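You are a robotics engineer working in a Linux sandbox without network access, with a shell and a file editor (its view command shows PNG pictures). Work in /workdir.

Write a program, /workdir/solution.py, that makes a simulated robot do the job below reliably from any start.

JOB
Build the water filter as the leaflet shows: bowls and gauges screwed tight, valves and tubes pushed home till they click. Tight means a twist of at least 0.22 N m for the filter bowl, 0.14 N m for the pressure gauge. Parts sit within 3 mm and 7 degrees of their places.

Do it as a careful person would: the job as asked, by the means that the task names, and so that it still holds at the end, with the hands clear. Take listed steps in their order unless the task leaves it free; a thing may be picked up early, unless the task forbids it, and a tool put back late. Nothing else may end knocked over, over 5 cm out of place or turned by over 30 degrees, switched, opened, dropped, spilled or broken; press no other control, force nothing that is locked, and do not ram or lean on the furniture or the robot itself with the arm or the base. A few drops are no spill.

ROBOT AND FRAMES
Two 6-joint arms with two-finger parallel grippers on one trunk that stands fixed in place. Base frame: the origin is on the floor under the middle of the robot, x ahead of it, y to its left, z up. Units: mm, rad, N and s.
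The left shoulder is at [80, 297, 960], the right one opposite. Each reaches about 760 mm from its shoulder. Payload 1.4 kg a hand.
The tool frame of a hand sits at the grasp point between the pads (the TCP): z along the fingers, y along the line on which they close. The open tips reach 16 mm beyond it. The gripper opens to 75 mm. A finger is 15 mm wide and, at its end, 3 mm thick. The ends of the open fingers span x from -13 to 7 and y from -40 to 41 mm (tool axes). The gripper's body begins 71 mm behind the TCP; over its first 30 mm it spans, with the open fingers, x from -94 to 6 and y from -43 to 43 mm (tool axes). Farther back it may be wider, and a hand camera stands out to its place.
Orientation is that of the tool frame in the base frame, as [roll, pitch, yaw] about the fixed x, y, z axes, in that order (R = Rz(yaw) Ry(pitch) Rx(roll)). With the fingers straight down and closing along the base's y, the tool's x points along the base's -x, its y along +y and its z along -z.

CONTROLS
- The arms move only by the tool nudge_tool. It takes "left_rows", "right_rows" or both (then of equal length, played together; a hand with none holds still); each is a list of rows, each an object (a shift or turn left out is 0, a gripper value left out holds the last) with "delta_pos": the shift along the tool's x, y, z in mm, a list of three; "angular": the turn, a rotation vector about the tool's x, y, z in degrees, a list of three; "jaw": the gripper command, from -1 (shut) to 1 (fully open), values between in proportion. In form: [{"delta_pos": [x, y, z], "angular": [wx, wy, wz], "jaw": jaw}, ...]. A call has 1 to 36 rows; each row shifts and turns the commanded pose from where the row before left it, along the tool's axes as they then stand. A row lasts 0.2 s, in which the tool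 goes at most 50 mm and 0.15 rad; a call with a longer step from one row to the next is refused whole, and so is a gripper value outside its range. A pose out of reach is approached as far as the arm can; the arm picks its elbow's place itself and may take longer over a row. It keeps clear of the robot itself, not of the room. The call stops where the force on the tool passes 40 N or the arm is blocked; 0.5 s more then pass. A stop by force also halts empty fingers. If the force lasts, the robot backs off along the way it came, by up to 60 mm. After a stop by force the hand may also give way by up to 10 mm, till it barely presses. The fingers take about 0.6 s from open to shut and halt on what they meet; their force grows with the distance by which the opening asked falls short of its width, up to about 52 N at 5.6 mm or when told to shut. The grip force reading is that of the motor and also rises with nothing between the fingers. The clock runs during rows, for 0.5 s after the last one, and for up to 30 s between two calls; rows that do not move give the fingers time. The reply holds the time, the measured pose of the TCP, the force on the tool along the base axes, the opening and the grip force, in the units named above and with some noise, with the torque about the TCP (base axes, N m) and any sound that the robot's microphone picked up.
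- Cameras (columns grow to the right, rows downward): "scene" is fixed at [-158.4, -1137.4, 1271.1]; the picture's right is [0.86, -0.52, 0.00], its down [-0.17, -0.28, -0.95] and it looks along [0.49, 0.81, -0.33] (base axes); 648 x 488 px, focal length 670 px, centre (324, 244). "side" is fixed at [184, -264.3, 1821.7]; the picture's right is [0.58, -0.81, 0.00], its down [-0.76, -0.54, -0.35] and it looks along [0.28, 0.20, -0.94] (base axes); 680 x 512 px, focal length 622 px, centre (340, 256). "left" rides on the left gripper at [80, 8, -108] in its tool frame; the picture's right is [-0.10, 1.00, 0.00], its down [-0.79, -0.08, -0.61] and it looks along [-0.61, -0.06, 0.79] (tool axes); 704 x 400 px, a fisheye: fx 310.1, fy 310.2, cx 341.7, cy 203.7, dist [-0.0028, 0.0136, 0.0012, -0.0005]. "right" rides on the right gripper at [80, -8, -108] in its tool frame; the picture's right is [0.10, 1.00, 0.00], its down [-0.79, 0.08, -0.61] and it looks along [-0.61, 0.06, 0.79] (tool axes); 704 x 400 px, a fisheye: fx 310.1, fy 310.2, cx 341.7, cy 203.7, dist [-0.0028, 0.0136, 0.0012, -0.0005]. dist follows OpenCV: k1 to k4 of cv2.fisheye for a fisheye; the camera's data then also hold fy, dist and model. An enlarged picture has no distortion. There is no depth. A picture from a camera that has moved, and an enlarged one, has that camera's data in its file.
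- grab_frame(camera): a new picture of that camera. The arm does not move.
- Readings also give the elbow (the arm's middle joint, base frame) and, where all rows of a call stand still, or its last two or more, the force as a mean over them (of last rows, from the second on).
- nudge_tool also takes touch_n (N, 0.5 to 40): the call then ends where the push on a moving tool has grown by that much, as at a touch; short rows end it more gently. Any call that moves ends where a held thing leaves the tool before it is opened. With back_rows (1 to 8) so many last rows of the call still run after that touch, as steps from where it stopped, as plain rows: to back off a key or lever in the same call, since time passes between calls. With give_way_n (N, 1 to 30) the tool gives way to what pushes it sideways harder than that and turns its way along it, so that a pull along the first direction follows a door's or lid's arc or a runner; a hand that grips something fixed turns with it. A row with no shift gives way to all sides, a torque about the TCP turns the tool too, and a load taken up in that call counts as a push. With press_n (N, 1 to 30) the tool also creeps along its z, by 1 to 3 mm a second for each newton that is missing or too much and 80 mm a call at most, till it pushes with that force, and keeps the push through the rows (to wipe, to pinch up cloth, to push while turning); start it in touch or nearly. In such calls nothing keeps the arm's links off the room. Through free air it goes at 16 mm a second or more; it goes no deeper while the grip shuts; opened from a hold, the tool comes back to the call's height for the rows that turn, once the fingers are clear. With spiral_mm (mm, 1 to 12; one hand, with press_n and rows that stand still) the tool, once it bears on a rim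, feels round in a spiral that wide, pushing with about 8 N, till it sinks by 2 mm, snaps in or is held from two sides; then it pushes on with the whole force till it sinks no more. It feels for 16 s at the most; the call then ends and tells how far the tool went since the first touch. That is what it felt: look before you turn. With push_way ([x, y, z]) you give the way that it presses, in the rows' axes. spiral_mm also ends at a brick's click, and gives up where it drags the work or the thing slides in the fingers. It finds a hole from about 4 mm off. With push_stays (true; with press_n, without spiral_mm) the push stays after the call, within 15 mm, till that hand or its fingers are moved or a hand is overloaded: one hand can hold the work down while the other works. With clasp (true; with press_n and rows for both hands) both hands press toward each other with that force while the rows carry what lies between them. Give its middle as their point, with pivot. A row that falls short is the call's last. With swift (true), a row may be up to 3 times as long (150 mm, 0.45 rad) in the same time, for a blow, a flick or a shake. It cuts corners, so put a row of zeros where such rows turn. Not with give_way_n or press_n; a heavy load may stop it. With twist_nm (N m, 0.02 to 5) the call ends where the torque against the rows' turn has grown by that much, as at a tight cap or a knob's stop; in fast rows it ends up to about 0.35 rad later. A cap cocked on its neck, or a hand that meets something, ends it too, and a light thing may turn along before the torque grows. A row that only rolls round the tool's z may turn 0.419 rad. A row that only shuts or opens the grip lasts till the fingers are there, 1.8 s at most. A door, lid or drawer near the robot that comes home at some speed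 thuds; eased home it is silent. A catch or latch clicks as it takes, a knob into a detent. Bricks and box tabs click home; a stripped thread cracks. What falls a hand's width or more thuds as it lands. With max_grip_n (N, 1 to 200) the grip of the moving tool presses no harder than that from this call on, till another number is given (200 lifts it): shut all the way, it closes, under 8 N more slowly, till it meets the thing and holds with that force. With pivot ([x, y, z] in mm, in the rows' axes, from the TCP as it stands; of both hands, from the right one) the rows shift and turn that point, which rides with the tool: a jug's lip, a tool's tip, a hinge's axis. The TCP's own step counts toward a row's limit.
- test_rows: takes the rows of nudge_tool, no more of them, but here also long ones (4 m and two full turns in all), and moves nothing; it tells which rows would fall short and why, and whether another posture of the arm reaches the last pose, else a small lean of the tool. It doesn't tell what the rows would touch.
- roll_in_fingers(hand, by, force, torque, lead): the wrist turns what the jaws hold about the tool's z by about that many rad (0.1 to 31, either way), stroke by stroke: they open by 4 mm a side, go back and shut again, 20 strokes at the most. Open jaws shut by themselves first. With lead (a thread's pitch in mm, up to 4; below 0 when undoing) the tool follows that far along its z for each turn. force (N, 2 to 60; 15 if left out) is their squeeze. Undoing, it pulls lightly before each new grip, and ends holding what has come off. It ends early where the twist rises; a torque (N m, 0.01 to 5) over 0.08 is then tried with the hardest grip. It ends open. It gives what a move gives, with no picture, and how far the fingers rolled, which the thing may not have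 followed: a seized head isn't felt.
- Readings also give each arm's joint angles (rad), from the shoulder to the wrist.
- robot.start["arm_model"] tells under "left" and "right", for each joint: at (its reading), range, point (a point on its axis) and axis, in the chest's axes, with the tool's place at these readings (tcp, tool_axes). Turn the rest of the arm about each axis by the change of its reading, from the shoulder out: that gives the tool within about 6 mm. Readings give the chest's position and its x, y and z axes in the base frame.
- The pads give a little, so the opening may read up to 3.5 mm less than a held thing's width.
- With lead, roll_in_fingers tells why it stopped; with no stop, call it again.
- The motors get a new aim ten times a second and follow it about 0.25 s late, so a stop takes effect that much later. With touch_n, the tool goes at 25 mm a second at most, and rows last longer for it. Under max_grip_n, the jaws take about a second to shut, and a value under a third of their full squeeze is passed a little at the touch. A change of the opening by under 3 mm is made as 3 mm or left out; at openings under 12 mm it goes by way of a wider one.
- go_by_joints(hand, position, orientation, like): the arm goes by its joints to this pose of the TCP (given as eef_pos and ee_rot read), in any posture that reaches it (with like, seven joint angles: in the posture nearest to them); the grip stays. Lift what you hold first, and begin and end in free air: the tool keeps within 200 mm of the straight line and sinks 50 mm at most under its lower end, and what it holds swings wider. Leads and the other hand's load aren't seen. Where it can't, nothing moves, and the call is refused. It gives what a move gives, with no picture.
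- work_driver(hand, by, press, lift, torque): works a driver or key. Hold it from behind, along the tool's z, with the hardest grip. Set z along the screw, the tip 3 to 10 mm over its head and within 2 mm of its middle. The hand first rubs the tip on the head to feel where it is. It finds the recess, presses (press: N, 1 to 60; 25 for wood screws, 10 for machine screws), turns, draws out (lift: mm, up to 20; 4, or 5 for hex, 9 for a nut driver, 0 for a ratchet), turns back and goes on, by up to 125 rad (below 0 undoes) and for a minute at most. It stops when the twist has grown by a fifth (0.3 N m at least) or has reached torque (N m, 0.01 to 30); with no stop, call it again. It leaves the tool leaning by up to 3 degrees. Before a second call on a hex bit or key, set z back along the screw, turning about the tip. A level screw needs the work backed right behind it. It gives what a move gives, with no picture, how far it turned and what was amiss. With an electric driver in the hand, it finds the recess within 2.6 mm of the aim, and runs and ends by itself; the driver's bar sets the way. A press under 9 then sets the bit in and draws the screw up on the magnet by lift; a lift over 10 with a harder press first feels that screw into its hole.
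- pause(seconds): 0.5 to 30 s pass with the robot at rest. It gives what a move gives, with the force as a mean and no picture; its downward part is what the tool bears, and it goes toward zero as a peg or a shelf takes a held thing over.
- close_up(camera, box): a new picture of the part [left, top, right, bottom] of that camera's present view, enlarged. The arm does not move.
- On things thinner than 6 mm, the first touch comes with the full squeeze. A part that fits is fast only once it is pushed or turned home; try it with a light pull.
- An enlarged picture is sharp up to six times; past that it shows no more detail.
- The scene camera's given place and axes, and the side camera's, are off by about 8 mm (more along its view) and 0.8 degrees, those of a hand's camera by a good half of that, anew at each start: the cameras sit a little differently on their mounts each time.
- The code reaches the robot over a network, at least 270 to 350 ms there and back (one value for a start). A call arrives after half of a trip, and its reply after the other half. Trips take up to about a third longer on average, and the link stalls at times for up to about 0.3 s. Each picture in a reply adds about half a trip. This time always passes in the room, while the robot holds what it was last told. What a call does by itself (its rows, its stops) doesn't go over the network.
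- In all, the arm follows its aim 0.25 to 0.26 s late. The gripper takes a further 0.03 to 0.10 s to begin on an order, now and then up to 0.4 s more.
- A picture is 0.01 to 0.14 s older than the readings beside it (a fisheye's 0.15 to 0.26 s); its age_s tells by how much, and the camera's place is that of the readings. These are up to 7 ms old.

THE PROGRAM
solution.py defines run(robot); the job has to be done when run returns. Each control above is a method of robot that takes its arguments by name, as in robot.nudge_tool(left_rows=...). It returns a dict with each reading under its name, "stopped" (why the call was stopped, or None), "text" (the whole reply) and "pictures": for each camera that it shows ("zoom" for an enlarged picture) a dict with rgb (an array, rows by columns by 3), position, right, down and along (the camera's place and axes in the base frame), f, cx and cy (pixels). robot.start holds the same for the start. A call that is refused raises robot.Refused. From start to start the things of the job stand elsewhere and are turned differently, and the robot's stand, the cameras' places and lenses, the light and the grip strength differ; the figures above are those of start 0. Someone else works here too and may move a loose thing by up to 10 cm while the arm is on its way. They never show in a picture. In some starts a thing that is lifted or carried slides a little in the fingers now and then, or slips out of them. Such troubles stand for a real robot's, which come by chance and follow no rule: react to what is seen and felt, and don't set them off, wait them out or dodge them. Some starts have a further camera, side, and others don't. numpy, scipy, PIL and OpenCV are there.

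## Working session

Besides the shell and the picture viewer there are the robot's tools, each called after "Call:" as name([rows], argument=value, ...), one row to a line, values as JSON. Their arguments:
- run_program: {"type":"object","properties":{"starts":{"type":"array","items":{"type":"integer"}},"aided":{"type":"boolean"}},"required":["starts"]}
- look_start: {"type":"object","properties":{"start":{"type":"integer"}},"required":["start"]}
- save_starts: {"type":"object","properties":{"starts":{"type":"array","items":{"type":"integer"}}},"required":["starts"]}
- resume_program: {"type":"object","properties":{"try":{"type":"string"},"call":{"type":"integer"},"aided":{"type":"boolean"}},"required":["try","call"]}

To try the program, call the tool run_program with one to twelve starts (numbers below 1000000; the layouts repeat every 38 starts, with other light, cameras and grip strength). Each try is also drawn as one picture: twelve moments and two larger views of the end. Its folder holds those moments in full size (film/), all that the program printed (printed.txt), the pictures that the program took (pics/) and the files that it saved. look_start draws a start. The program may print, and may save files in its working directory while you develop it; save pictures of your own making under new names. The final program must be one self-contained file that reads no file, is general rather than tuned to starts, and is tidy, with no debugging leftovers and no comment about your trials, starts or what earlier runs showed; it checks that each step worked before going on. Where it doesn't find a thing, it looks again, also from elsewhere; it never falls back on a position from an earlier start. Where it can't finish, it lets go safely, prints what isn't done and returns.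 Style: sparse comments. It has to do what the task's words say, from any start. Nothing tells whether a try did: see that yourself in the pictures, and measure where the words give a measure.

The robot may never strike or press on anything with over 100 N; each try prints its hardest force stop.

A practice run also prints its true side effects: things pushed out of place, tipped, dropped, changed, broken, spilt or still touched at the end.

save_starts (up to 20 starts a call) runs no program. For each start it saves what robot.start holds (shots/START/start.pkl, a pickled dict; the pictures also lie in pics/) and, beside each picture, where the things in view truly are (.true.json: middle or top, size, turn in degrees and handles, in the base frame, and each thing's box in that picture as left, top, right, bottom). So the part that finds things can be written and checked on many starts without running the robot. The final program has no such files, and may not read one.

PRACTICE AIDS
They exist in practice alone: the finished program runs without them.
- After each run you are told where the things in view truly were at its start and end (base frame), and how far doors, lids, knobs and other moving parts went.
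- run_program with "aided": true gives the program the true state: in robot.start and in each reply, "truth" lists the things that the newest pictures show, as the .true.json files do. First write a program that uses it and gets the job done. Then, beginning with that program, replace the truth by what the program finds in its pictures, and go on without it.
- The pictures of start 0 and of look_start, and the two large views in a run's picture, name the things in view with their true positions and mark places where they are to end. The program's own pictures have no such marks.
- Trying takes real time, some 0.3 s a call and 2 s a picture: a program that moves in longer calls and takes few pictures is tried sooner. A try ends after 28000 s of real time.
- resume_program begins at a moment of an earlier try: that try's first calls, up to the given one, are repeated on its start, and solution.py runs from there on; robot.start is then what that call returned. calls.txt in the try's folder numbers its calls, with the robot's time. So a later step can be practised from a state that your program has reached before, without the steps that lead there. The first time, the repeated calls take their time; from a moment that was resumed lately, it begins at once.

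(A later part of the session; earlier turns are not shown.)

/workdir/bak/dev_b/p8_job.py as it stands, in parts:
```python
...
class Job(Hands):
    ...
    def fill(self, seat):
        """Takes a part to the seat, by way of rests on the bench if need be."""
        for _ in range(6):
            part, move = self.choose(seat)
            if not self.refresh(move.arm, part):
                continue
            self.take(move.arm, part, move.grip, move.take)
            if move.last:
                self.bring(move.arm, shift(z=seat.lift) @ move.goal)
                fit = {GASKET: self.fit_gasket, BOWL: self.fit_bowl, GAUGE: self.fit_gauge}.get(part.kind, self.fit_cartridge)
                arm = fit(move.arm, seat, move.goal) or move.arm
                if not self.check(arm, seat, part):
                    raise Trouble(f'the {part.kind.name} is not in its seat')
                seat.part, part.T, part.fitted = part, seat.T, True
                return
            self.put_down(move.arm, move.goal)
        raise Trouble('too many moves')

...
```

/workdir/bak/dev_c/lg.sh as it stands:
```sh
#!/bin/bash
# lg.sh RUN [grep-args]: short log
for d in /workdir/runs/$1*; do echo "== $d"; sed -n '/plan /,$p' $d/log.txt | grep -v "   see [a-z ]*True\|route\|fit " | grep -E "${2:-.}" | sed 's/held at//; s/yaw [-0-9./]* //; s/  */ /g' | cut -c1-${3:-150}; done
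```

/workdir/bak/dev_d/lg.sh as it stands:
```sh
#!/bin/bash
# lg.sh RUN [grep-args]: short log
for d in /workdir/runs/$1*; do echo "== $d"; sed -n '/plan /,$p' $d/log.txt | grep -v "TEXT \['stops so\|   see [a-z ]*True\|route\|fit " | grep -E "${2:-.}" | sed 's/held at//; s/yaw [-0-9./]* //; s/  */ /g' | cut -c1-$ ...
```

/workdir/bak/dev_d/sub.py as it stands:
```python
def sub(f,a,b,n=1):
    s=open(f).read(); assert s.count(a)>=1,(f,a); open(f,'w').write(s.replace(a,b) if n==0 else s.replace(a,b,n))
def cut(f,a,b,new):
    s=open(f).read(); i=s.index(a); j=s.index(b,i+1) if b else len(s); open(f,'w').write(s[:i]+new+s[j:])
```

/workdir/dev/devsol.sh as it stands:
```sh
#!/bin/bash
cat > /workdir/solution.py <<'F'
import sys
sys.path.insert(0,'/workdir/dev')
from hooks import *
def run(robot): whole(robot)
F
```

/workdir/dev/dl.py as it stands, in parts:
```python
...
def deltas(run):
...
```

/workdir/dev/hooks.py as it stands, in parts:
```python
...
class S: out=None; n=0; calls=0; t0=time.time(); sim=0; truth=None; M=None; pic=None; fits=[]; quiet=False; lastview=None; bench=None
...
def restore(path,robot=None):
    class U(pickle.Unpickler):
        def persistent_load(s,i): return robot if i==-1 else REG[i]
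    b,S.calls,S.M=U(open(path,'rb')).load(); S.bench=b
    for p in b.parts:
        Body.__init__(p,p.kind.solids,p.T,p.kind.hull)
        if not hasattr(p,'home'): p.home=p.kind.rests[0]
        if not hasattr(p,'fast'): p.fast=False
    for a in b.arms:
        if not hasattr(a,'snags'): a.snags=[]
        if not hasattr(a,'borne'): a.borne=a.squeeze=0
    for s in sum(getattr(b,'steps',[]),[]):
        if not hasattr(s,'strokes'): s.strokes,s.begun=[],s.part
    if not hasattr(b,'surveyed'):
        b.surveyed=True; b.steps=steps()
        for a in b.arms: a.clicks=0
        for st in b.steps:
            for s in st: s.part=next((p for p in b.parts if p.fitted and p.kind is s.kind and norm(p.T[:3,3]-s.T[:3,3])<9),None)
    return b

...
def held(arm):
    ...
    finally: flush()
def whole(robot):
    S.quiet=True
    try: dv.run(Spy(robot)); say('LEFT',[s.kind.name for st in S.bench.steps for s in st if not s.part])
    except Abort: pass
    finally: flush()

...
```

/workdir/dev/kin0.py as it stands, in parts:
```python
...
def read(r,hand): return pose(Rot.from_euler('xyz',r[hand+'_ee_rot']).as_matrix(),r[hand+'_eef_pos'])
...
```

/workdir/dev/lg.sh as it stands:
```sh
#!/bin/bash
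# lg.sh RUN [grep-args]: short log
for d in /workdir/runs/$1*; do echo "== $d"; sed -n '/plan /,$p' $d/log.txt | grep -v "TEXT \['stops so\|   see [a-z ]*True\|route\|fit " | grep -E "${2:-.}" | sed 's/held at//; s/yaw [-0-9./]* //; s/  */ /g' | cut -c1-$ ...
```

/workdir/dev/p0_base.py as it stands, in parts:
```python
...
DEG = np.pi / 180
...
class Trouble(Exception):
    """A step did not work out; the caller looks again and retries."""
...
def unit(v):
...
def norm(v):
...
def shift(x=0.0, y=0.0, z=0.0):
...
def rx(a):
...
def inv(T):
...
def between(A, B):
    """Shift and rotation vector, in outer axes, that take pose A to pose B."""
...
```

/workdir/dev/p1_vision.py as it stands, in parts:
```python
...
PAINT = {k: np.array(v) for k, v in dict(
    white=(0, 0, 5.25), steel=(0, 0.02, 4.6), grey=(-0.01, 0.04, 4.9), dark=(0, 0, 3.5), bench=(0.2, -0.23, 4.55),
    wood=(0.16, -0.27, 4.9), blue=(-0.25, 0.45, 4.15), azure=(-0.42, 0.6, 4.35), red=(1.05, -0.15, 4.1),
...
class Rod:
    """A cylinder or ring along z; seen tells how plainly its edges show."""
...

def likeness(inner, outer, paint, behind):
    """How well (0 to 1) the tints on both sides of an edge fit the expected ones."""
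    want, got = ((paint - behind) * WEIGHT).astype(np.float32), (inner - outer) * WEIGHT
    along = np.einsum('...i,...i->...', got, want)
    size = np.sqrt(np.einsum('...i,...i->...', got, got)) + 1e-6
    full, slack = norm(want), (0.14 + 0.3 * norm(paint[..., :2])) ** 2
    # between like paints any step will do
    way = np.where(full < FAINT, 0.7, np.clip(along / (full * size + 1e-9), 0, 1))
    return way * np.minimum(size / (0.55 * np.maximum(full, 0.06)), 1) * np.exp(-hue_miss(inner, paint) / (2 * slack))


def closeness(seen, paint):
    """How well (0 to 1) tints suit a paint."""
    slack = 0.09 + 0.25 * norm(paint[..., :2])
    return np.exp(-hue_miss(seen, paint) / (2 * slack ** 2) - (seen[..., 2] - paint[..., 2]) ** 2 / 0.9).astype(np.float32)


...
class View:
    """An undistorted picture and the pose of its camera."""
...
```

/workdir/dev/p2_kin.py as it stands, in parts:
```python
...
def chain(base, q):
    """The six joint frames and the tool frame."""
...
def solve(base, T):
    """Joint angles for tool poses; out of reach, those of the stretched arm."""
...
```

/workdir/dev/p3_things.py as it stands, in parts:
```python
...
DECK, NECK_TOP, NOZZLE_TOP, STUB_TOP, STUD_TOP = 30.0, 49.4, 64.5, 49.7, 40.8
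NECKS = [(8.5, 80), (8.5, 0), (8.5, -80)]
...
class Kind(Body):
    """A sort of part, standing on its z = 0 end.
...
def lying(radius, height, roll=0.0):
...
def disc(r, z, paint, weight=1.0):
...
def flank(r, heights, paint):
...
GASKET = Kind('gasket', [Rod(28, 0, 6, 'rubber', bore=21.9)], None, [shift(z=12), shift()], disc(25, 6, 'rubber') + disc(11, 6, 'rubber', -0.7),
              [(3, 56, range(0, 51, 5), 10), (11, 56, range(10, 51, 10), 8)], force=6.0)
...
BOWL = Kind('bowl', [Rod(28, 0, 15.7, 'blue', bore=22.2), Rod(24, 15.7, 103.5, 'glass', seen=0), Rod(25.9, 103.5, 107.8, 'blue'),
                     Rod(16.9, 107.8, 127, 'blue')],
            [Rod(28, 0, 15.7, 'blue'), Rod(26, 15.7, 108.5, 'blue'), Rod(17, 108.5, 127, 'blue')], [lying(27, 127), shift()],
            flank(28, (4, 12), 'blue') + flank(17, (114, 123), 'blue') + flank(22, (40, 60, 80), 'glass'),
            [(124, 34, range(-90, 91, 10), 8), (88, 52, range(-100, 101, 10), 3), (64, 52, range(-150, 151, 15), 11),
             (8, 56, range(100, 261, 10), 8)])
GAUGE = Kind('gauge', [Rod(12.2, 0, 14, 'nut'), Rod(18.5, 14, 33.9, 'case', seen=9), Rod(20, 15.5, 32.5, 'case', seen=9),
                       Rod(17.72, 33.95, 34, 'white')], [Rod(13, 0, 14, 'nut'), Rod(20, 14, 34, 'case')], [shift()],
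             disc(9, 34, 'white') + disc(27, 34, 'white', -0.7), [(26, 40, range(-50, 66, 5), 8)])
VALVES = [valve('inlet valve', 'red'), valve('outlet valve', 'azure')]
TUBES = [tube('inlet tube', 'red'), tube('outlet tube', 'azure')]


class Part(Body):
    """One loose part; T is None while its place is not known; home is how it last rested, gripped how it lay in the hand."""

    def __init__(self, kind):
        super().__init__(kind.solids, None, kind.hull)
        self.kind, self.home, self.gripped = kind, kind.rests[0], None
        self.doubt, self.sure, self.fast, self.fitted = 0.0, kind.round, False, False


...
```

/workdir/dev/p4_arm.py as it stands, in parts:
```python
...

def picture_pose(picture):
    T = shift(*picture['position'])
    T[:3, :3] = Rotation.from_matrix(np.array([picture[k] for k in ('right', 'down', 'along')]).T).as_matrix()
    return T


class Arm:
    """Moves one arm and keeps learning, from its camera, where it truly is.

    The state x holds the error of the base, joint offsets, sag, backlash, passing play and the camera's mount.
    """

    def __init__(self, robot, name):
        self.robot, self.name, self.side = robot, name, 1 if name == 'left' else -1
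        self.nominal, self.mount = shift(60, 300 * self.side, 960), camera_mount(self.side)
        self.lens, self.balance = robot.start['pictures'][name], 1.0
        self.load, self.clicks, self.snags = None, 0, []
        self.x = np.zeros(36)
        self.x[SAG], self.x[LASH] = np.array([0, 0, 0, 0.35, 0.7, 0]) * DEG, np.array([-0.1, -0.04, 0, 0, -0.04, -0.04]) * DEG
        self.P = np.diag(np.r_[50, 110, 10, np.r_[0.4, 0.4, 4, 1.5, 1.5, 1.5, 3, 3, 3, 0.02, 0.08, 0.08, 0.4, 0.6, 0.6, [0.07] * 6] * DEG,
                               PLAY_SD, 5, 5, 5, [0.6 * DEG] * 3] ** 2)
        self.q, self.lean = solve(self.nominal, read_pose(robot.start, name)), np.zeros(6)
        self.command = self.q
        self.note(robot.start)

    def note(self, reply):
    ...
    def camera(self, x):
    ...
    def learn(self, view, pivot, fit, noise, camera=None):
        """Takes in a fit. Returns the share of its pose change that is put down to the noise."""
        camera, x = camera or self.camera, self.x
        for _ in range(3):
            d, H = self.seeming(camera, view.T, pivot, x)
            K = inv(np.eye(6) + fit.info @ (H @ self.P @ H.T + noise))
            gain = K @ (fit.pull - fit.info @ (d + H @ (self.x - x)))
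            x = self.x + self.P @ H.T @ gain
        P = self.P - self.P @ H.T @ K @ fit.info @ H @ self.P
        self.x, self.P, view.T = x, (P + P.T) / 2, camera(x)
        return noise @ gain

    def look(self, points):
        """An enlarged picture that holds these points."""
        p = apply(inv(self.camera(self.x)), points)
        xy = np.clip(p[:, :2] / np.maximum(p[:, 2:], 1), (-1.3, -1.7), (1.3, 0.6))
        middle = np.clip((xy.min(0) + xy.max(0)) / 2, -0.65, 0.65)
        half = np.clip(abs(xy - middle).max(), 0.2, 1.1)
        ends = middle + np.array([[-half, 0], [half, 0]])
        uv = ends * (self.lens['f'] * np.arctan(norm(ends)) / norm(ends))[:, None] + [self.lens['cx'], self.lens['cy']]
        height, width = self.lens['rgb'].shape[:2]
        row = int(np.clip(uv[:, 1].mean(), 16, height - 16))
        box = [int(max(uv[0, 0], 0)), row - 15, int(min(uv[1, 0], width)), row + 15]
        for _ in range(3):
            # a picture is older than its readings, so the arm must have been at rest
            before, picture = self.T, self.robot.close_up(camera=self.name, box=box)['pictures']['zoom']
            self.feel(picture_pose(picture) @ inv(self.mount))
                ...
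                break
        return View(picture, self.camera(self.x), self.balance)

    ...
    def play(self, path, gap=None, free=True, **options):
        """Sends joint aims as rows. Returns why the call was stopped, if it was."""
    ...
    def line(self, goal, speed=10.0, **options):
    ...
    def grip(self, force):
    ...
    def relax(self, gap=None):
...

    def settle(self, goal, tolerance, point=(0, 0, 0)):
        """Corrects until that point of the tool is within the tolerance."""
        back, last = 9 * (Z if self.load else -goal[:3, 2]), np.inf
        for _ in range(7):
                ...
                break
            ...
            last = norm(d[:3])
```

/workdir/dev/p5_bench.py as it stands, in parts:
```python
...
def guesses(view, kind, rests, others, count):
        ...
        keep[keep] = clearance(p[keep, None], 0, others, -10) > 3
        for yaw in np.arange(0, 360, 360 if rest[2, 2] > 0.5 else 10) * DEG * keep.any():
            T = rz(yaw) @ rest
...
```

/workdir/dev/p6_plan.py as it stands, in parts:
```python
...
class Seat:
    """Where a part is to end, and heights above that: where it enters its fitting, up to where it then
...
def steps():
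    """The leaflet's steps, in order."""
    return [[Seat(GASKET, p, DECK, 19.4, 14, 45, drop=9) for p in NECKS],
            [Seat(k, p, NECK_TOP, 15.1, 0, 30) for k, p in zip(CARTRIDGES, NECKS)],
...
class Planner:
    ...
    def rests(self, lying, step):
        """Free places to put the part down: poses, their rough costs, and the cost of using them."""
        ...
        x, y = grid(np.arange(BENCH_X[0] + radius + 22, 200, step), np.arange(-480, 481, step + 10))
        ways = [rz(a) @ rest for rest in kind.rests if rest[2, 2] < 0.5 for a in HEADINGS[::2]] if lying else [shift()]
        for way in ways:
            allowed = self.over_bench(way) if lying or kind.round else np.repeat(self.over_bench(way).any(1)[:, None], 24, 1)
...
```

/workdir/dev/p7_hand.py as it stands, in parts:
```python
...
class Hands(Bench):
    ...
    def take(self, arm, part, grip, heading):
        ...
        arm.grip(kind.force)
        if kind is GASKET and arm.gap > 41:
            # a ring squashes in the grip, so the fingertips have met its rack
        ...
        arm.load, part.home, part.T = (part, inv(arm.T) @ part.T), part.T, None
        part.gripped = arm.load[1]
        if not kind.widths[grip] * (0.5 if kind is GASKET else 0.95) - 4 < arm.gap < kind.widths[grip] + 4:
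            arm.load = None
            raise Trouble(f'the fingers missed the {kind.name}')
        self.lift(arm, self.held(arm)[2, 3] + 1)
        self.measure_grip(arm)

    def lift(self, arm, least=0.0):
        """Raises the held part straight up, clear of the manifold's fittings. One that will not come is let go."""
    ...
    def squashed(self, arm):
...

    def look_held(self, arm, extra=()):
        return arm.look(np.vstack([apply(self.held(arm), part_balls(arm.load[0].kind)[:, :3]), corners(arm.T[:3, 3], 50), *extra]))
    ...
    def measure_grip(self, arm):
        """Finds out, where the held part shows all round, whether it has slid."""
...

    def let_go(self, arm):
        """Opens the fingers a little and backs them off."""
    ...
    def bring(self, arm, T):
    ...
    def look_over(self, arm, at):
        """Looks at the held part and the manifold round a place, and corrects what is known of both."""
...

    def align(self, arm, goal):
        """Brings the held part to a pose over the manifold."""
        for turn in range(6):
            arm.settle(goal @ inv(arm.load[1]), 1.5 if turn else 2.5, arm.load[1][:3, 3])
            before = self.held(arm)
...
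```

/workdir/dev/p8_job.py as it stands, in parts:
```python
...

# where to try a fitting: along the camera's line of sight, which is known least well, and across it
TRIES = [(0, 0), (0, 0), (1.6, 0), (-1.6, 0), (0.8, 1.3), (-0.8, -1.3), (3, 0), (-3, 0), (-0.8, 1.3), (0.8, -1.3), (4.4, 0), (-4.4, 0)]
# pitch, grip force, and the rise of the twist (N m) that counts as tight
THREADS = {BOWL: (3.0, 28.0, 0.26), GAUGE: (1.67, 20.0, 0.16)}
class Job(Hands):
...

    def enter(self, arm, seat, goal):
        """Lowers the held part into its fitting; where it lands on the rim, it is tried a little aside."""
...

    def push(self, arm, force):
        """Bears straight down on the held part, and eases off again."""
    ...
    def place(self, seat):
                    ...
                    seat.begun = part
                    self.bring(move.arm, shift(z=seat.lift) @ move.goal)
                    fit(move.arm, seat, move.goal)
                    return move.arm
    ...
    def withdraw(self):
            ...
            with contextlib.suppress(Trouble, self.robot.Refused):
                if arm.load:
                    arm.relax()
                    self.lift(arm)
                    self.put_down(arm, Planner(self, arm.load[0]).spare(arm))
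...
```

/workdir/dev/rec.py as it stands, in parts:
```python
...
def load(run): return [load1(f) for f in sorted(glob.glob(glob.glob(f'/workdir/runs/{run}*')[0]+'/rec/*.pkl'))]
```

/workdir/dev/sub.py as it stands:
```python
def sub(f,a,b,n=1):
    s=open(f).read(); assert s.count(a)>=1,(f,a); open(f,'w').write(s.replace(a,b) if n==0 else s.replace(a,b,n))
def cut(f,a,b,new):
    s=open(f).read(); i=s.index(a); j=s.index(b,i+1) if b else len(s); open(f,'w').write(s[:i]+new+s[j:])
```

```bash
cd /workdir/dev; python3 - <<'E'
from dl import *
for run in ['049_start%d'%s for s in (38,40,41,42,44,45,46,48)]:
    o=deltas(run)
    for h in 'lr':
        x=[r for r in o if r[1]==h]
        if len(x)<30: continue
        A=np.vstack([np.c_[np.eye(3),r[4][:3,:3]] for r in x]); y=np.concatenate([r[3] for r in x]); w=np.ones(len(y))
        for _ in range(4):
            c=np.linalg.solve(A.T*w@A+0.01*np.eye(6),A.T*w@y); e=y-A@c; w=1/(1+(e/0.4)**2)
        D=y.reshape(-1,3); dev=norm(D-np.median(D,0))
        print(run,h,'base',c[:3].round(1),'tool',c[3:].round(1),'resid',np.median(abs(e.reshape(-1,3)),0).round(2),'dev q50/90/97',np.quantile(dev,[.5,.9,.97]).round(1))
E
```

```text
049_start38 l base [ 0.3 -1.   0.1] tool [-0.3  0.1  0.2] resid [0.13 0.2  0.13] dev q50/90/97 [0.4 1.2 1.6]
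049_start38 r base [-0.1  0.4 -1. ] tool [-0.3 -0.1  0. ] resid [0.21 0.29 0.22] dev q50/90/97 [0.6 1.1 1.5]
049_start40 l base [ 0.1  0.  -0.2] tool [-0.2 -0.  -0.1] resid [0.37 0.36 0.28] dev q50/90/97 [0.8 1.6 2.1]
049_start40 r base [-0.  -0.5 -1.1] tool [-0.2  0.4  0.1] resid [0.23 0.2  0.24] dev q50/90/97 [0.6 1.1 1.4]
049_start41 l base [ 1.4 -1.2  0.3] tool [-1.2  0.2  1.6] resid [0.22 0.26 0.37] dev q50/90/97 [1.1 1.8 2.1]
049_start41 r base [-0.5  0.3 -1.6] tool [-0.2  0.2  0.1] resid [0.13 0.2  0.26] dev q50/90/97 [0.5 0.9 1. ]
049_start42 l base [-0.3 -0.6 -0. ] tool [-0.2  0.2  0.2] resid [0.29 0.44 0.25] dev q50/90/97 [0.7 1.2 1.4]
049_start42 r base [ 0.3  0.4 -0.5] tool [-0.2  0.1  0.3] resid [0.22 0.35 0.47] dev q50/90/97 [0.8 1.3 1.7]
049_start44 l base [-1.1  0.6 -0.4] tool [-0.2 -0.2  0.1] resid [0.16 0.12 0.38] dev q50/90/97 [0.6 0.9 1.2]
049_start44 r base [ 0.7 -0.1 -0.9] tool [-0.3 -0.1  0.2] resid [0.21 0.22 0.39] dev q50/90/97 [0.7 1.4 1.9]
049_start45 l base [-0.4 -0.8 -0.1] tool [-0.3  0.1 -0.1] resid [0.34 0.67 0.27] dev q50/90/97 [0.9 1.7 1.8]
049_start45 r base [ 0.3  0.1 -0.7] tool [-0.5  0.   0.5] resid [0.23 0.47 0.28] dev q50/90/97 [0.8 1.3 1.5]
049_start46 l base [ 1.2 -0.5 -0. ] tool [-0.3 -0.2 -0.1] resid [0.2  0.2  0.34] dev q50/90/97 [0.6 1.3 1.5]
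049_start46 r base [-0.6  0.2 -0.9] tool [-0.2 -0.   0.3] resid [0.2  0.18 0.36] dev q50/90/97 [0.6 1.1 1.4]
049_start48 l base [ 0.4  0.3 -0.2] tool [-0.3 -0.4 -0.2] resid [0.39 0.5  0.27] dev q50/90/97 [0.8 1.6 1.7]
049_start48 r base [-0.1 -0.6 -1. ] tool [-0.2  0.1  0.2] resid [0.13 0.18 0.23] dev q50/90/97 [0.4 0.9 1.2]
```

```bash
cd /workdir/dev; python3 - <<'E'
from sub import *
cut('p4_arm.py','def picture_pose','class Arm','')
sub('p4_arm.py',"self.load, self.clicks, self.snags = None, 0, []","self.load, self.clicks, self.snags, self.skews = None, 0, [], []")
cut('p4_arm.py','''        for _ in range(3):
            # a picture is older''','        return View(picture','''        picture = self.robot.close_up(camera=self.name, box=box)['pictures']['zoom']
        # the picture's place keeps a steady offset from the readings, unless the arm was still moving
        self.skews.append(picture['position'] - (chain(self.nominal, self.q)[-1] @ self.mount)[:3, 3])
        if norm(self.skews[-1] - np.median(self.skews[-7:], 0)) > 1.8:
            self.note(self.robot.pause(seconds=0.5))
            picture = self.robot.close_up(camera=self.name, box=box)['pictures']['zoom']
''')
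sub('p4_arm.py',"def settle(self, goal, tolerance, point=(0, 0, 0)):","def settle(self, goal, tolerance, point=(0, 0, 0), rise=9.0):")
sub('p4_arm.py',"back, last = 9 * (Z","back, last = rise * (Z")
sub('hooks.py',"        if not hasattr(a,'snags'): a.snags=[]","        if not hasattr(a,'snags'): a.snags=[]\n        if not hasattr(a,'skews'): a.skews=[]")
E
grep -n "picture_pose" *.py
```

```text
(no output)
```

```bash
cd /workdir/dev; python3 - <<'E'
from sub import *
# paints
sub('p1_vision.py' if 'dark=(0, 0, 3.5)' in open('p1_vision.py').read() else 'p0_base.py',"dark=(0, 0, 3.5)","dark=(0.05, -0.05, 3.3)")
sub('p1_vision.py','def likeness(inner','''def leeway(paint):
    """Strong colours vary more, and so does the hue of a dark one."""
    return 0.25 * norm(paint[..., :2]) + 0.12 * (paint[..., 2] < 3.6)


def likeness(inner''')
sub('p1_vision.py',"(0.14 + 0.3 * norm(paint[..., :2])) ** 2","(0.14 + 1.2 * leeway(paint)) ** 2")
sub('p1_vision.py',"slack = 0.09 + 0.25 * norm(paint[..., :2])","slack = 0.09 + leeway(paint)")
# take / lift
sub('p7_hand.py',"        if kind is GASKET and arm.gap > 41:","        if kind is GASKET and arm.gap > 41 and part.T[2, 3] < 20:")
sub('p7_hand.py','''        part.gripped = arm.load[1]
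        if not kind''','''        part.gripped = part.taken = arm.load[1]
        if not kind''')
sub('p7_hand.py','''        self.lift(arm, self.held(arm)[2, 3] + 1)
        self.measure_grip(arm)
''','''        if not self.at_neck(arm):
            self.lift(arm, self.held(arm)[2, 3] + 1)
            self.check_grip(arm)
''')
sub('p7_hand.py','''    def look_held(self''','''    def at_neck(self, arm):
        """Whether the hand holds a ring that has sprung round on a neck; lifted far off it, it drops."""
        x, y, z = self.held(arm)[:3, 3]
        return arm.load[0].kind is GASKET and not self.squashed(arm) and norm(np.subtract(NECKS, (x, y))).min() < 20 and z < 66

    def look_held(self''')
sub('p7_hand.py','''    def let_go(self''','''    def check_grip(self, arm):
        self.measure_grip(arm)
        part, now = arm.load
        if norm((inv(now) - inv(part.taken))[:3, 3]) > 6.5:
            raise Trouble(f'the {part.kind.name} has slid in the fingers')

    def let_go(self''')
sub('p7_hand.py',"def align(self, arm, goal):","def align(self, arm, goal, rise=9.0):")
sub('p7_hand.py',"arm.settle(goal @ inv(arm.load[1]), 1.5 if turn else 2.5, arm.load[1][:3, 3])","arm.settle(goal @ inv(arm.load[1]), 2.5, arm.load[1][:3, 3], rise)")
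sub('p7_hand.py',"        for turn in range(6):\n            arm.settle(goal","        for _ in range(6):\n            arm.settle(goal")
sub('p3_things.py','''gripped how it lay in the hand."""''','''taken and gripped how it lay in the hand."""''')
sub('p3_things.py',"self.kind, self.home, self.gripped = kind, kind.rests[0], None","self.kind, self.home, self.taken, self.gripped = kind, kind.rests[0], None, None")
cut('p8_job.py','# where to try a fitting','# pitch, grip','''# where to try a fitting, round by round: along the camera's line of sight, which is known least well, and across it
TRIES = [[(0, 0)] * 2 + [(1.2 * r * np.cos(a), r * np.sin(a)) for a in (first + np.array([0, 3, 1, 4, 2, 5])) * 60 * DEG]
         for r, first in ((1.3, 0), (2.4, 0), (1.3, 0.5), (3.2, 0.5))]
''')
cut('p8_job.py','    def enter(self','    def push(self','''    def poise(self, arm, seat, goal):
        """Lines the held part up just over its fitting."""
        if seat.kind is GASKET:
            for above in range(9, -1, -3):
                if self.squashed(arm):
                    arm.line(shift(z=seat.entry + above) @ goal @ inv(arm.load[1]), 6.0)
                    arm.play([arm.command] * 2)
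            if self.at_neck(arm):
                arm.grip(25.0)
            return self.align(arm, shift(z=seat.entry + 4) @ goal, 4.0)
        arm.settle(shift(z=seat.lift) @ goal @ inv(arm.load[1]), 4.0)
        self.check_grip(arm)
        if seat.kind is BOWL:
            self.align(arm, shift(z=seat.lift - 5) @ goal)
        self.align(arm, shift(z=seat.entry + 7) @ goal)

    def enter(self, arm, seat, goal):
        """Lowers the held part into its fitting; where it lands on the rim, it is tried a little aside."""
        depth = min(seat.entry - seat.free, 7)
        for tries in TRIES:
            self.poise(arm, seat, goal)
            sight = unit((goal - arm.camera(arm.x))[:3, 3] * [1, 1, 0])
            for along, across in tries:
                aim = shift(*(along * sight + across * np.cross(Z, sight) + (seat.entry - depth - 2) * Z)) @ goal
                arm.hop(aim @ inv(arm.load[1]), arm.load[1][:3, 3], (depth + 8) * Z, free=False)
                if (self.held(arm) - goal)[2, 3] < seat.entry - 0.55 * depth:
                    break
            arm.relax()
            self.look_over(arm, goal[:3, 3])
            off = between(goal, self.held(arm))
            raised = off[2] + seat.kind.solids[0].r * norm(off[3:5])
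            if off[2] < seat.entry - 0.55 * depth and raised < seat.entry - 1.5 and norm(off[:2]) < 4 and norm(off[3:5]) < 8 * DEG:
                return
            arm.line(shift(z=seat.entry + 4 - off[2]) @ arm.T, 5.0)
        raise Trouble(f'the {seat.kind.name} does not go in')

''')
sub('p8_job.py','''                    self.bring(move.arm, shift(z=seat.lift) @ move.goal)
''','''                    if not self.at_neck(move.arm):
                        self.bring(move.arm, shift(z=seat.lift) @ move.goal)
''')
sub('p8_job.py','''                if arm.load:
                    arm.relax()
                    self.lift(arm)''','''                if arm.load and self.at_neck(arm):
                    self.let_go(arm)
                if arm.load:
                    arm.relax()
                    self.lift(arm)''')
sub('p6_plan.py',"Seat(GASKET, p, DECK, 19.4, 14, 45, drop=9)","Seat(GASKET, p, DECK, 19.4, 12, 45, drop=9)")
# gauge rests
cut('p3_things.py',"GAUGE = Kind(","VALVES =",'''GAUGE = Kind('gauge', [Rod(12.2, 0, 14, 'nut'), Rod(18.5, 14, 33.9, 'case', seen=9), Rod(20, 15.5, 32.5, 'case', seen=9),
                       Rod(17.72, 33.95, 34, 'white')], [Rod(13, 0, 14, 'nut'), Rod(20, 14, 34, 'case')],
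             [shift(), lying(20, 34), shift(z=34) @ rx(np.pi)],
             disc(9, 34, 'white') + disc(27, 34, 'white', -0.7) + flank(12, (3, 7, 11), 'nut'),
             [(26, 40, range(-50, 66, 5), 8), (23, 40, range(75, 301, 15), 8)])
''')
sub('hooks.py',"        if not hasattr(p,'fast'): p.fast=False","        if not hasattr(p,'fast'): p.fast=False\n        if not hasattr(p,'taken'): p.taken=p.gripped")
E
grep -n "dark" p*.py | head -3; cat pl1.py | head -40
```

```text
p1_vision.py:5:    white=(0, 0, 5.25), steel=(0, 0.02, 4.6), grey=(-0.01, 0.04, 4.9), dark=(0.05, -0.05, 3.3), bench=(0.2, -0.23, 4.55),
p1_vision.py:159:    """Strong colours vary more, and so does the hue of a dark one."""
p3_things.py:78:CARTRIDGES = [cartridge('sediment cartridge', 'paper'), cartridge('carbon cartridge', 'dark'),
from ev import *
import json
def layout(n):
    st=pickle.load(open(f'/workdir/shots/{n}/start.pkl','rb'))
    seen={}
    for f in glob.glob(f'/workdir/shots/{n}/pics/*.true.json'):
        j=json.load(open(f)); j=j if isinstance(j,list) else j.get('things',j)
        for t in j: seen[t['name'],tuple(t['centre'])]=t
    truth=list(seen.values()); g=[t['centre'] for t in truth if 'gasket' in t['name']]
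    M=np.array([g[0][0]+150,0,740.]); tb=[t for t in truth if 'tube' in t['name']]; M[1]=tb[0]['centre'][1]+365
    class R: pass
    r=R(); r.start=st; b=Bench(r); b.parts=true_parts(truth,M)
    for a in b.arms: a.x[:2]=540-M[0],-M[1]; a.q=b.rest_pose(a)
    b.find_furniture(); b.surveyed=True; b.M=M
    return b
def filled(n,upto):
    b=layout(n); ss=sum(steps(),[])
    for seat in ss[:upto]:
        p=next((p for p in b.parts if p.kind is seat.kind and not p.fitted),None)
        if p is None: p=Part(seat.kind); b.parts.append(p)
        p.T=seat.T; p.fitted=True
    return b,ss
if __name__=='__main__':
  import hooks; hooks.S.out=open('/dev/null','w')
  for n in map(int,sys.argv[1:]):
    b=layout(n); print('layout',n,b.M,len(b.parts))
    for seat in sum(steps(),[]):
        ps=[p for p in b.parts if p.kind is seat.kind and not p.fitted]
        if not ps: print('  missing',seat.kind.name); p=Part(seat.kind); p.T=seat.T; p.fitted=True; b.parts.append(p); continue
        p=min(ps,key=lambda p:norm(p.centre-seat.T[:3,3])); t=time.time(); line=f'  {seat.kind.name[:12]:12s} {p.centre[:2].round()}'
        try:
            for i in range(4):
                m=Planner(b,p).plan(seat)
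                line+=f' | c{m.cost:.0f} {m.arm.name[0]} h{p.kind.levels[m.grip]:.0f} t{p.kind.tilts[m.grip]/DEG:.0f} {m.take*15}>{m.put*15} '+('' if m.last else f'{m.goal[:2,3].round()}{"L" if abs(m.goal[2,2])<.5 else ""}')
                if m.last: break
                p.T=m.goal
        except Trouble as e: line+=' FAIL'
        print(line,f'{time.time()-t:.1f}s',flush=True); p.T=seat.T; p.fitted=True
```

```bash
cd /workdir/dev; python3 - <<'E'
from sub import *
sub('p5_bench.py',"360 if rest[2, 2] > 0.5 else 10","360 if abs(rest[2, 2]) > 0.5 else 10")
sub('p5_bench.py',"for rest in kind.rests if rest[2, 2] < 0.5\n","for rest in kind.rests if abs(rest[2, 2]) < 0.5\n")
sub('p6_plan.py',"for rest in kind.rests if rest[2, 2] < 0.5 for a","for rest in kind.rests if abs(rest[2, 2]) < 0.5 for a")
sub('hooks.py',"def whole(robot):\n    S.quiet=True\n","def whole(robot,upto=None):\n    S.quiet=True\n    if upto: old=dv.steps; dv.steps=lambda: old()[:upto]\n")
E
cat > /workdir/solution.py <<'E'
import sys
sys.path.insert(0,'/workdir/dev')
from hooks import *
def run(robot): S.hops=1; whole(robot,1)
E
```

```text
(no output)
```

Call:
run_program(starts=[41,38], aided=true)

```text
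start 41: the program ran to its end; ended at 284 s after 151 calls; force stops 0; side effects: none; picture: runs/054_start41/film.png
truly, at the start (base frame, mm): bowl gasket middle [365.0, 73.0, 755.0], turned -90.0 degrees; sediment cartridge middle [477.0, 387.0, 782.0], turned -14.0 degrees; bowl gasket middle [365.0, -15.0, 755.0], turned -90.0 degrees; carbon cartridge middle [409.0, 202.0, 782.0], turned -73.0 degrees; bowl gasket middle [365.0, -103.0, 755.0], turned -90.0 degrees; polishing cartridge middle [301.0, 312.0, 782.0], turned 3.0 degrees; filter bowl middle [361.0, -469.0, 767.0], turned 143.0 degrees; filter bowl middle [324.0, -341.0, 767.0], turned -166.0 degrees; filter bowl middle [539.0, -248.0, 767.0], turned 163.0 degrees; pressure gauge middle [551.0, 189.0, 757.0], turned -168.0 degrees; inlet valve middle [327.0, 213.0, 751.0], turned -163.0 degrees; inlet tube middle [442.0, -380.0, 781.0], turned -90.0 degrees; pressure gauge middle [356.0, 412.0, 757.0], turned 0.0 degrees; outlet valve middle [370.0, -205.0, 751.0], turned -128.0 degrees; outlet tube middle [498.0, -380.0, 781.0], turned -90.0 degrees
truly, at the end (base frame, mm): bowl gasket middle [523.0, 65.0, 773.0], turned -44.0 degrees; sediment cartridge middle [477.0, 387.0, 782.0], turned -14.0 degrees; bowl gasket middle [523.0, -14.0, 773.0], turned -150.0 degrees; carbon cartridge middle [409.0, 202.0, 782.0], turned -73.0 degrees; bowl gasket middle [523.0, -95.0, 773.0], turned 103.0 degrees; polishing cartridge middle [301.0, 312.0, 782.0], turned 3.0 degrees; filter bowl middle [361.0, -469.0, 767.0], turned 143.0 degrees; filter bowl middle [324.0, -341.0, 767.0], turned -166.0 degrees; filter bowl middle [539.0, -248.0, 767.0], turned 163.0 degrees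; pressure gauge middle [551.0, 189.0, 757.0], turned -168.0 degrees; inlet valve middle [327.0, 213.0, 751.0], turned -163.0 degrees; inlet tube middle [442.0, -380.0, 781.0], turned -90.0 degrees; pressure gauge middle [356.0, 412.0, 757.0], turned 0.0 degrees; outlet valve middle [370.0, -205.0, 751.0], turned -128.0 degrees; outlet tube middle [498.0, -380.0, 781.0], turned -90.0 degrees
The water filter is built.

start 38: the program ran to its end; ended at 358 s after 176 calls; force stops 0; side effects: none; picture: runs/054_start38/film.png
truly, at the start (base frame, mm): bowl gasket middle [415.0, 73.0, 755.0], turned -90.0 degrees; sediment cartridge middle [530.0, 405.0, 782.0], turned 81.0 degrees; bowl gasket middle [415.0, -15.0, 755.0], turned -90.0 degrees; carbon cartridge middle [364.0, 328.0, 782.0], turned 160.0 degrees; bowl gasket middle [415.0, -103.0, 755.0], turned -90.0 degrees; polishing cartridge middle [474.0, 238.0, 782.0], turned -152.0 degrees; filter bowl middle [761.0, -331.0, 767.0], turned 51.0 degrees; filter bowl middle [372.0, -457.0, 767.0], turned 25.0 degrees; filter bowl middle [429.0, -338.0, 767.0], turned -175.0 degrees; pressure gauge middle [401.0, 182.0, 757.0], turned 7.0 degrees; inlet valve middle [576.0, 281.0, 751.0], turned -152.0 degrees; inlet tube middle [492.0, -380.0, 781.0], turned -90.0 degrees; pressure gauge middle [632.0, 356.0, 757.0], turned 103.0 degrees; outlet valve middle [481.0, -471.0, 751.0], turned 135.0 degrees; outlet tube middle [548.0, -380.0, 781.0], turned -90.0 degrees
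truly, at the end (base frame, mm): bowl gasket middle [573.0, 65.0, 773.0], turned -14.0 degrees; sediment cartridge middle [530.0, 405.0, 782.0], turned 81.0 degrees; bowl gasket middle [573.0, -15.0, 773.0], turned -149.0 degrees; carbon cartridge middle [364.0, 328.0, 782.0], turned 160.0 degrees; bowl gasket middle [573.0, -95.0, 773.0], turned -150.0 degrees; polishing cartridge middle [474.0, 238.0, 782.0], turned -152.0 degrees; filter bowl middle [761.0, -331.0, 767.0], turned 51.0 degrees; filter bowl middle [372.0, -457.0, 767.0], turned 25.0 degrees; filter bowl middle [429.0, -338.0, 767.0], turned -175.0 degrees; pressure gauge middle [401.0, 182.0, 757.0], turned 7.0 degrees; inlet valve middle [576.0, 281.0, 751.0], turned -152.0 degrees; inlet tube middle [492.0, -380.0, 781.0], turned -90.0 degrees; pressure gauge middle [632.0, 356.0, 757.0], turned 103.0 degrees; outlet valve middle [481.0, -471.0, 751.0], turned 135.0 degrees; outlet tube middle [548.0, -380.0, 781.0], turned -90.0 degrees
Trying again: the gasket slipped out of the fingers.
The water filter is built.
```

```bash
cd /workdir; dev/lg.sh 054 . 140 | head -120
```

```text
== /workdir/runs/054_start38
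[ 59 115s] plan gasket at [-150. 89. 15.] c4.4 left h3 t25 270 seat 1.2s
[ 64 127s] hop [ 1. 0.8 1.9 -0. -0.5 0.1] el 1.85 
[ 69 134s] hop [ 0.5 -0.5 0.1 -0.2 0. 0.2] el 1.84 
[ 71 138s] grip F [-1.9 1.7 3.2] M [-0.05 0. -0.1 ] gap 34.2 grip 4.1
[ 77 150s] grip F [ 1. -0.4 1.9] M [-0.01 -0.02 -0.08] gap 55.0 grip 23.6
[ 78 152s] hop [-2.9 1.6 -1.7 0.3 0.5 0.4] el 1.07 
[ 79 154s] hop [-2.1 1.6 -2.5 0.2 0.2 0.5] el 1.07 
[ 80 156s] hop [-0.3 0.8 2.2 0.2 0.2 0.5] el 1.05 
[ 81 158s] see_held 1.0 [10. 82.4 52.8] lean [-1.8 -0.8] err [ 0.9 0.4 -0.2] tilt 2.0/2
[ 82 160s] hop [-0.5 1.1 -0.7 0.1 0. 0.1] el 1.00 
[ 83 162s] see_held 1.0 [ 7.4 81.4 52.2] lean [ 0.2 -0. ] err [ 0.4 0.4 -0.8] tilt 0.2/0
[ 84 165s] peck [ 0.6 0.1 -0.6 -0.2 -0.1 -0. ] el 1.02 F [-1. 1. 2.9] M [ 0.07 0.04 -0.02] gap 55.0 grip 23.6
[ 86 168s] see_held 0.9711538461538461 [ 9.5 80. 39.8] lean [0.2 0.2] err [ 0.5 -0. -1.2] tilt 0.3/0
[ 86 168s] entered gasket 13 calls
[ 87 169s] lower to 7.0 got [-0. 0.3 4.1] F [ 8.1 -4.6 0.9] M [ 0.07 0.09 -0.01] gap 55.0 grip 23.6
[ 91 174s] check gasket True [0. 0. 0. 0. 0. 0.] TRUE [ 8. 80. 33.] tilt 0 want [ 8.5 80. 33. ]
[ 91 176s] plan gasket at [-149. -1. 15.] c5.8 right h3 t25 90 seat 1.3s
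[ 99 191s] hop [ 1.1 0.5 2.7 0.2 -0.2 -0. ] el 1.71 
[ 100 193s] hop [-0.1 0.3 1.1 0.2 -0.2 0.1] el 1.72 
[ 103 198s] grip F [-4.3 -2.7 2.8] M [ 0.03 -0.04 0.08] gap 31.8 grip 4.6
[ 104 201s] STOP nudge_tool stopped in row 6 (right hand): the held thing left the tool; the commanded pose is now the measured one
[ 104 201s] TROUBLE Trouble the gasket slipped out of the fingers
[ 109 208s] plan gasket at [-149. -88. 15.] c4.3 right h3 t20 90 seat 1.4s
[ 116 220s] hop [-0.4 0.7 0.2 0.2 -0.2 0. ] el 1.88 
[ 118 222s] hop [-0.6 -1. -0.6 -0.1 0.4 -0.3] el 1.87 
[ 119 223s] hop [-0.9 -0.8 -0. 0. 0.1 -0.1] el 1.88 
[ 120 225s] hop [ 1. 0.9 0.7 0.1 0. -0.1] el 1.87 
[ 121 226s] hop [ 0.9 -0. 0.6 0.1 0.1 -0.2] el 1.87 
[ 123 231s] grip F [-0.2 -0.2 0.2] M [ 0.03 -0.01 0. ] gap 31.7 grip 4.9
[ 129 243s] grip F [-1.7 0.1 0.9] M [ 0.02 -0.03 0.06] gap 55.0 grip 24.1
[ 130 245s] hop [-3.9 -1.3 -3.3 -0.5 0.7 -0.2] el 0.99 
[ 131 247s] hop [-1.2 -0.2 0.7 -0.3 0.2 -0.2] el 0.98 
[ 132 248s] see_held 0.993006993006993 [ 8.9 -81.2 54.5] lean [-0.1 0.2] err [ 0.9 -0.2 -0.5] tilt 0.3/1
[ 133 252s] peck [-0. -1. 0.9 -0.1 -0.3 -0.3] el 1.02 F [0.3 0.1 2. ] M [-0.04 0.05 0.04] gap 55.0 grip 23.6
[ 135 255s] see_held 0.9545454545454546 [ 7.8 -80.3 37.8] lean [-0.1 0.1] err [ 0.8 -0.3 -0.2] tilt 0.1/0
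[ 135 255s] entered gasket 10 calls
[ 136 256s] lower to 7.0 got [-0.7 -0.2 10.2] F [3.9 1.1 0.9] M [-0.04 0.03 -0.01] gap 55.0 grip 23.6
[ 140 261s] check gasket True [0. 0. 0. 0. 0. 0.] TRUE [ 8. -80. 33.] tilt 0 want [ 8.5 -80. 33. ]
[ 140 263s] plan gasket at [-151. -1. 15.] c5.7 right h3 t25 90 seat 1.4s
[ 147 273s] hop [-0.3 0.3 1.6 0.2 -0.3 0. ] el 1.72 
[ 150 278s] grip F [2.7 0.3 2.6] M [-0.03 0.08 0.05] gap 31.8 grip 5.3
[ 156 290s] grip F [1.1 0.3 1.7] M [0.03 0. 0.01] gap 55.0 grip 23.8
[ 158 294s] hop [-2.1 -1.2 -2.4 -0.1 0.4 0. ] el 0.85 
[ 159 296s] hop [-0.4 -0.3 2.3 0. 0.2 0.1] el 0.83 
[ 160 297s] see_held 0.9927007299270073 [ 8.7 -0.7 52.9] lean [-2.3 -1.4] err [ 0.6 0.2 -1.1] tilt 2.8/3
[ 161 300s] hop [ 0.8 -0.3 -1.3 -0.1 0.2 0. ] el 0.60 
[ 162 302s] see_held 1.0 [ 6.9 -1.9 50.3] lean [0.7 0.2] err [ 1. 0.1 -1.7] tilt 0.7/0
[ 163 304s] hop [ 0.5 -0.4 0.3 0.2 0. 0.1] el 0.60 
[ 164 306s] see_held 1.0 [ 9. -0.5 54.3] lean [-0.3 -0.3] err [ 1. 0.5 -1.7] tilt 0.5/0
[ 165 309s] peck [-0. 0.3 0.7 0.4 -0.1 0.2] el 0.64 F [3.3 1.9 0.9] M [-0.03 0.08 -0.03] gap 55.0 grip 27.3
[ 169 315s] see_held 0.9636363636363636 [ 9.6 0.9 44.8] lean [-2.3 -1.8] err [ 0.5 0.8 -1.2] tilt 2.9/3
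[ 169 315s] entered gasket 17 calls
[ 170 317s] lower to 7.0 got [0.3 0.3 5.2] F [10.1 6.8 -0.9] M [-0.01 0.04 -0.01] gap 55.0 grip 27.4
[ 174 322s] check gasket True [0. 0. 0. 0. 0. 0.] TRUE [ 8. 0. 33.] tilt 0 want [ 8.5 0. 33. ]
[ 176 326s] LEFT []
== /workdir/runs/054_start41
[ 60 113s] plan gasket at [-150. 89. 16.] c4.2 left h3 t20 285 seat 1.6s
[ 65 124s] hop [ 0.1 -1.1 1.4 -0.3 0.3 -0.2] el 1.98 
[ 74 134s] hop [-1.2 -0.8 0.4 -0.2 -0.1 0.1] el 1.98 
[ 75 135s] hop [ 0.5 -0. -0.7 0. 0.2 0.3] el 1.97 
[ 77 140s] grip F [-0.6 0.6 2.2] M [-0.02 -0.04 -0.13] gap 35.4 grip 5.2
[ 83 152s] grip F [-4.5 3.2 0.8] M [-0.02 -0.03 -0.07] gap 54.4 grip 24.8
[ 84 154s] hop [-2.2 2. -1.5 0.4 0.4 0.3] el 1.14 
[ 85 157s] hop [-0.3 0.6 0.7 0.3 0.1 0.3] el 1.13 
[ 86 158s] see_held 0.9923664122137404 [ 8.4 82.2 51.8] lean [-0.5 -0.1] err [ 0.4 0.2 -1.2] tilt 0.5/1
[ 87 160s] see_held 0.9847328244274809 [ 8.3 82.3 51.8] lean [-0.5 -0.1] err [ 0.3 0.3 -1.2] tilt 0.5/1
[ 88 164s] peck [-0.5 0.2 -0.3 0.2 -0.3 0.2] el 1.14 F [-0.5 0. 2.1] M [ 0.05 0.08 -0.01] gap 54.4 grip 24.5
[ 90 166s] see_held 0.9888888888888889 [ 7.6 80.1 38.4] lean [-0.4 -0.2] err [ 0.6 0.1 -0.6] tilt 0.5/1
[ 90 166s] entered gasket 11 calls
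[ 91 168s] lower to 7.0 got [-0.9 -0.4 8.1] F [ 3. -0.9 0.7] M [ 0.02 0.08 -0.01] gap 54.4 grip 25.1
[ 95 173s] check gasket True [0. 0. 0. 0. 0. 0.] TRUE [ 8. 80. 33.] tilt 0 want [ 8.5 80. 33. ]
[ 95 175s] plan gasket at [-149. -1. 15.] c4.2 right h3 t20 90 seat 1.5s
[ 100 186s] hop [-1.2 0.3 0.6 -0.2 -0.2 0.4] el 1.84 
[ 106 195s] grip F [-0.4 -0.7 1.1] M [ 0. -0.02 -0.01] gap 32.6 grip 4.3
[ 112 207s] grip F [2.3 1.2 2.3] M [0.03 0.04 0.06] gap 55.1 grip 24.4
[ 113 209s] hop [ 0.8 -1.1 0.4 -0.1 0. -0.1] el 1.02 
[ 114 211s] see_held 0.9929577464788732 [10.6 -2.2 53.8] lean [-0.4 0.5] err [ 0.6 -0.2 -1.2] tilt 0.7/1
[ 115 213s] hop [ 0.3 -0.4 -1.1 -0.6 -0.3 0.1] el 1.02 
[ 116 215s] see_held 0.9855072463768116 [ 8.6 -0.3 52.1] lean [-0.1 0.6] err [ 0.6 -0.3 -0.9] tilt 0.6/1
[ 117 218s] peck [-0.1 -0.2 -0.5 -0.5 -0.3 0.2] el 1.05 F [1.2 0.7 1.4] M [0. 0.05 0.05] gap 55.1 grip 23.7
[ 119 221s] see_held 0.9560439560439561 [ 8. -0.2 37.8] lean [-0.2 0.6] err [ 0. 0.8 -1.2] tilt 0.6/1
[ 119 221s] entered gasket 11 calls
[ 120 222s] lower to 7.0 got [-1. 0.5 6.3] F [-1.8 -1.2 1.4] M [-0.01 -0.01 -0.01] gap 55.1 grip 24.3
[ 124 227s] check gasket True [0. 0. 0. 0. 0. 0.] TRUE [ 8. 1. 33.] tilt 0 want [ 8.5 0. 33. ]
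[ 124 229s] plan gasket at [-150. -88. 15.] c3.4 right h3 t0 90 seat 1.2s
[ 132 241s] hop [-0.8 -0.2 -0.2 0.2 -0.2 -0.1] el 1.85 
[ 134 245s] grip F [1.1 0.6 0.8] M [-0.01 0.03 0.05] gap 32.6 grip 4.7
[ 140 259s] grip F [-1.9 -1. 0.8] M [-0.05 -0.01 0.05] gap 55.1 grip 24.1
[ 141 261s] see_held 0.993421052631579 [ 9.6 -80.6 54.5] lean [-0.3 -0.5] err [ 0.5 -0.6 -0.5] tilt 0.5/1
[ 142 265s] peck [-0.2 -0.5 -1.4 0.4 0.2 -0.5] el 1.03 F [ 8.1 2.3 -1.5] M [-0.04 0.04 -0.01] gap 55.1 grip 23.5
[ 144 267s] see_held 0.9298245614035088 [ 7.8 -80.4 38.5] lean [ 0.9 -1.4] err [ 0.9 -0.5 0.5] tilt 1.7/1
[ 144 267s] entered gasket 8 calls
[ 145 269s] lower to 7.0 got [ 0.5 -0. 9.5] F [-8.7 -3.5 0.2] M [ 0.03 -0.05 0.01] gap 55.1 grip 23.8
[ 149 274s] check gasket True [0. 0. 0. 0. 0. 0.] TRUE [ 8. -80. 33.] tilt 0 want [ 8.5 -80. 33. ]
[ 151 277s] LEFT []
```

```bash
cd /workdir/dev; python3 - <<'E'
from sub import *
cut('p7_hand.py','    def align(self',None,'''    def align(self, arm, goal, tolerance=4.0, rise=9.0):
        """Brings the held part to a pose over the manifold."""
        for _ in range(6):
            arm.settle(goal @ inv(arm.load[1]), tolerance, arm.load[1][:3, 3], rise)
            before = self.held(arm)
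            seen = self.look_over(arm, goal[:3, 3] - 20 * Z)
            if not seen:
                self.measure_grip(arm)
            miss = between(self.held(arm), goal)
            if seen and norm(between(before, self.held(arm))[:3]) < 2 and norm(miss[:2]) < tolerance + 0.5 and norm(miss[3:]) < 3 * DEG:
                return
        if not seen or norm(miss[:2]) > 5:
            raise Trouble('the part could not be lined up')


''')
sub('p8_job.py',"shift(z=seat.entry + 4) @ goal, 4.0)","shift(z=seat.entry + 4.5) @ goal, rise=4.0)")
sub('p8_job.py',"self.align(arm, shift(z=seat.lift - 5) @ goal)","self.align(arm, shift(z=seat.lift - 5) @ goal, 2.2)")
E
./devsol.sh
```

```text
(no output)
```

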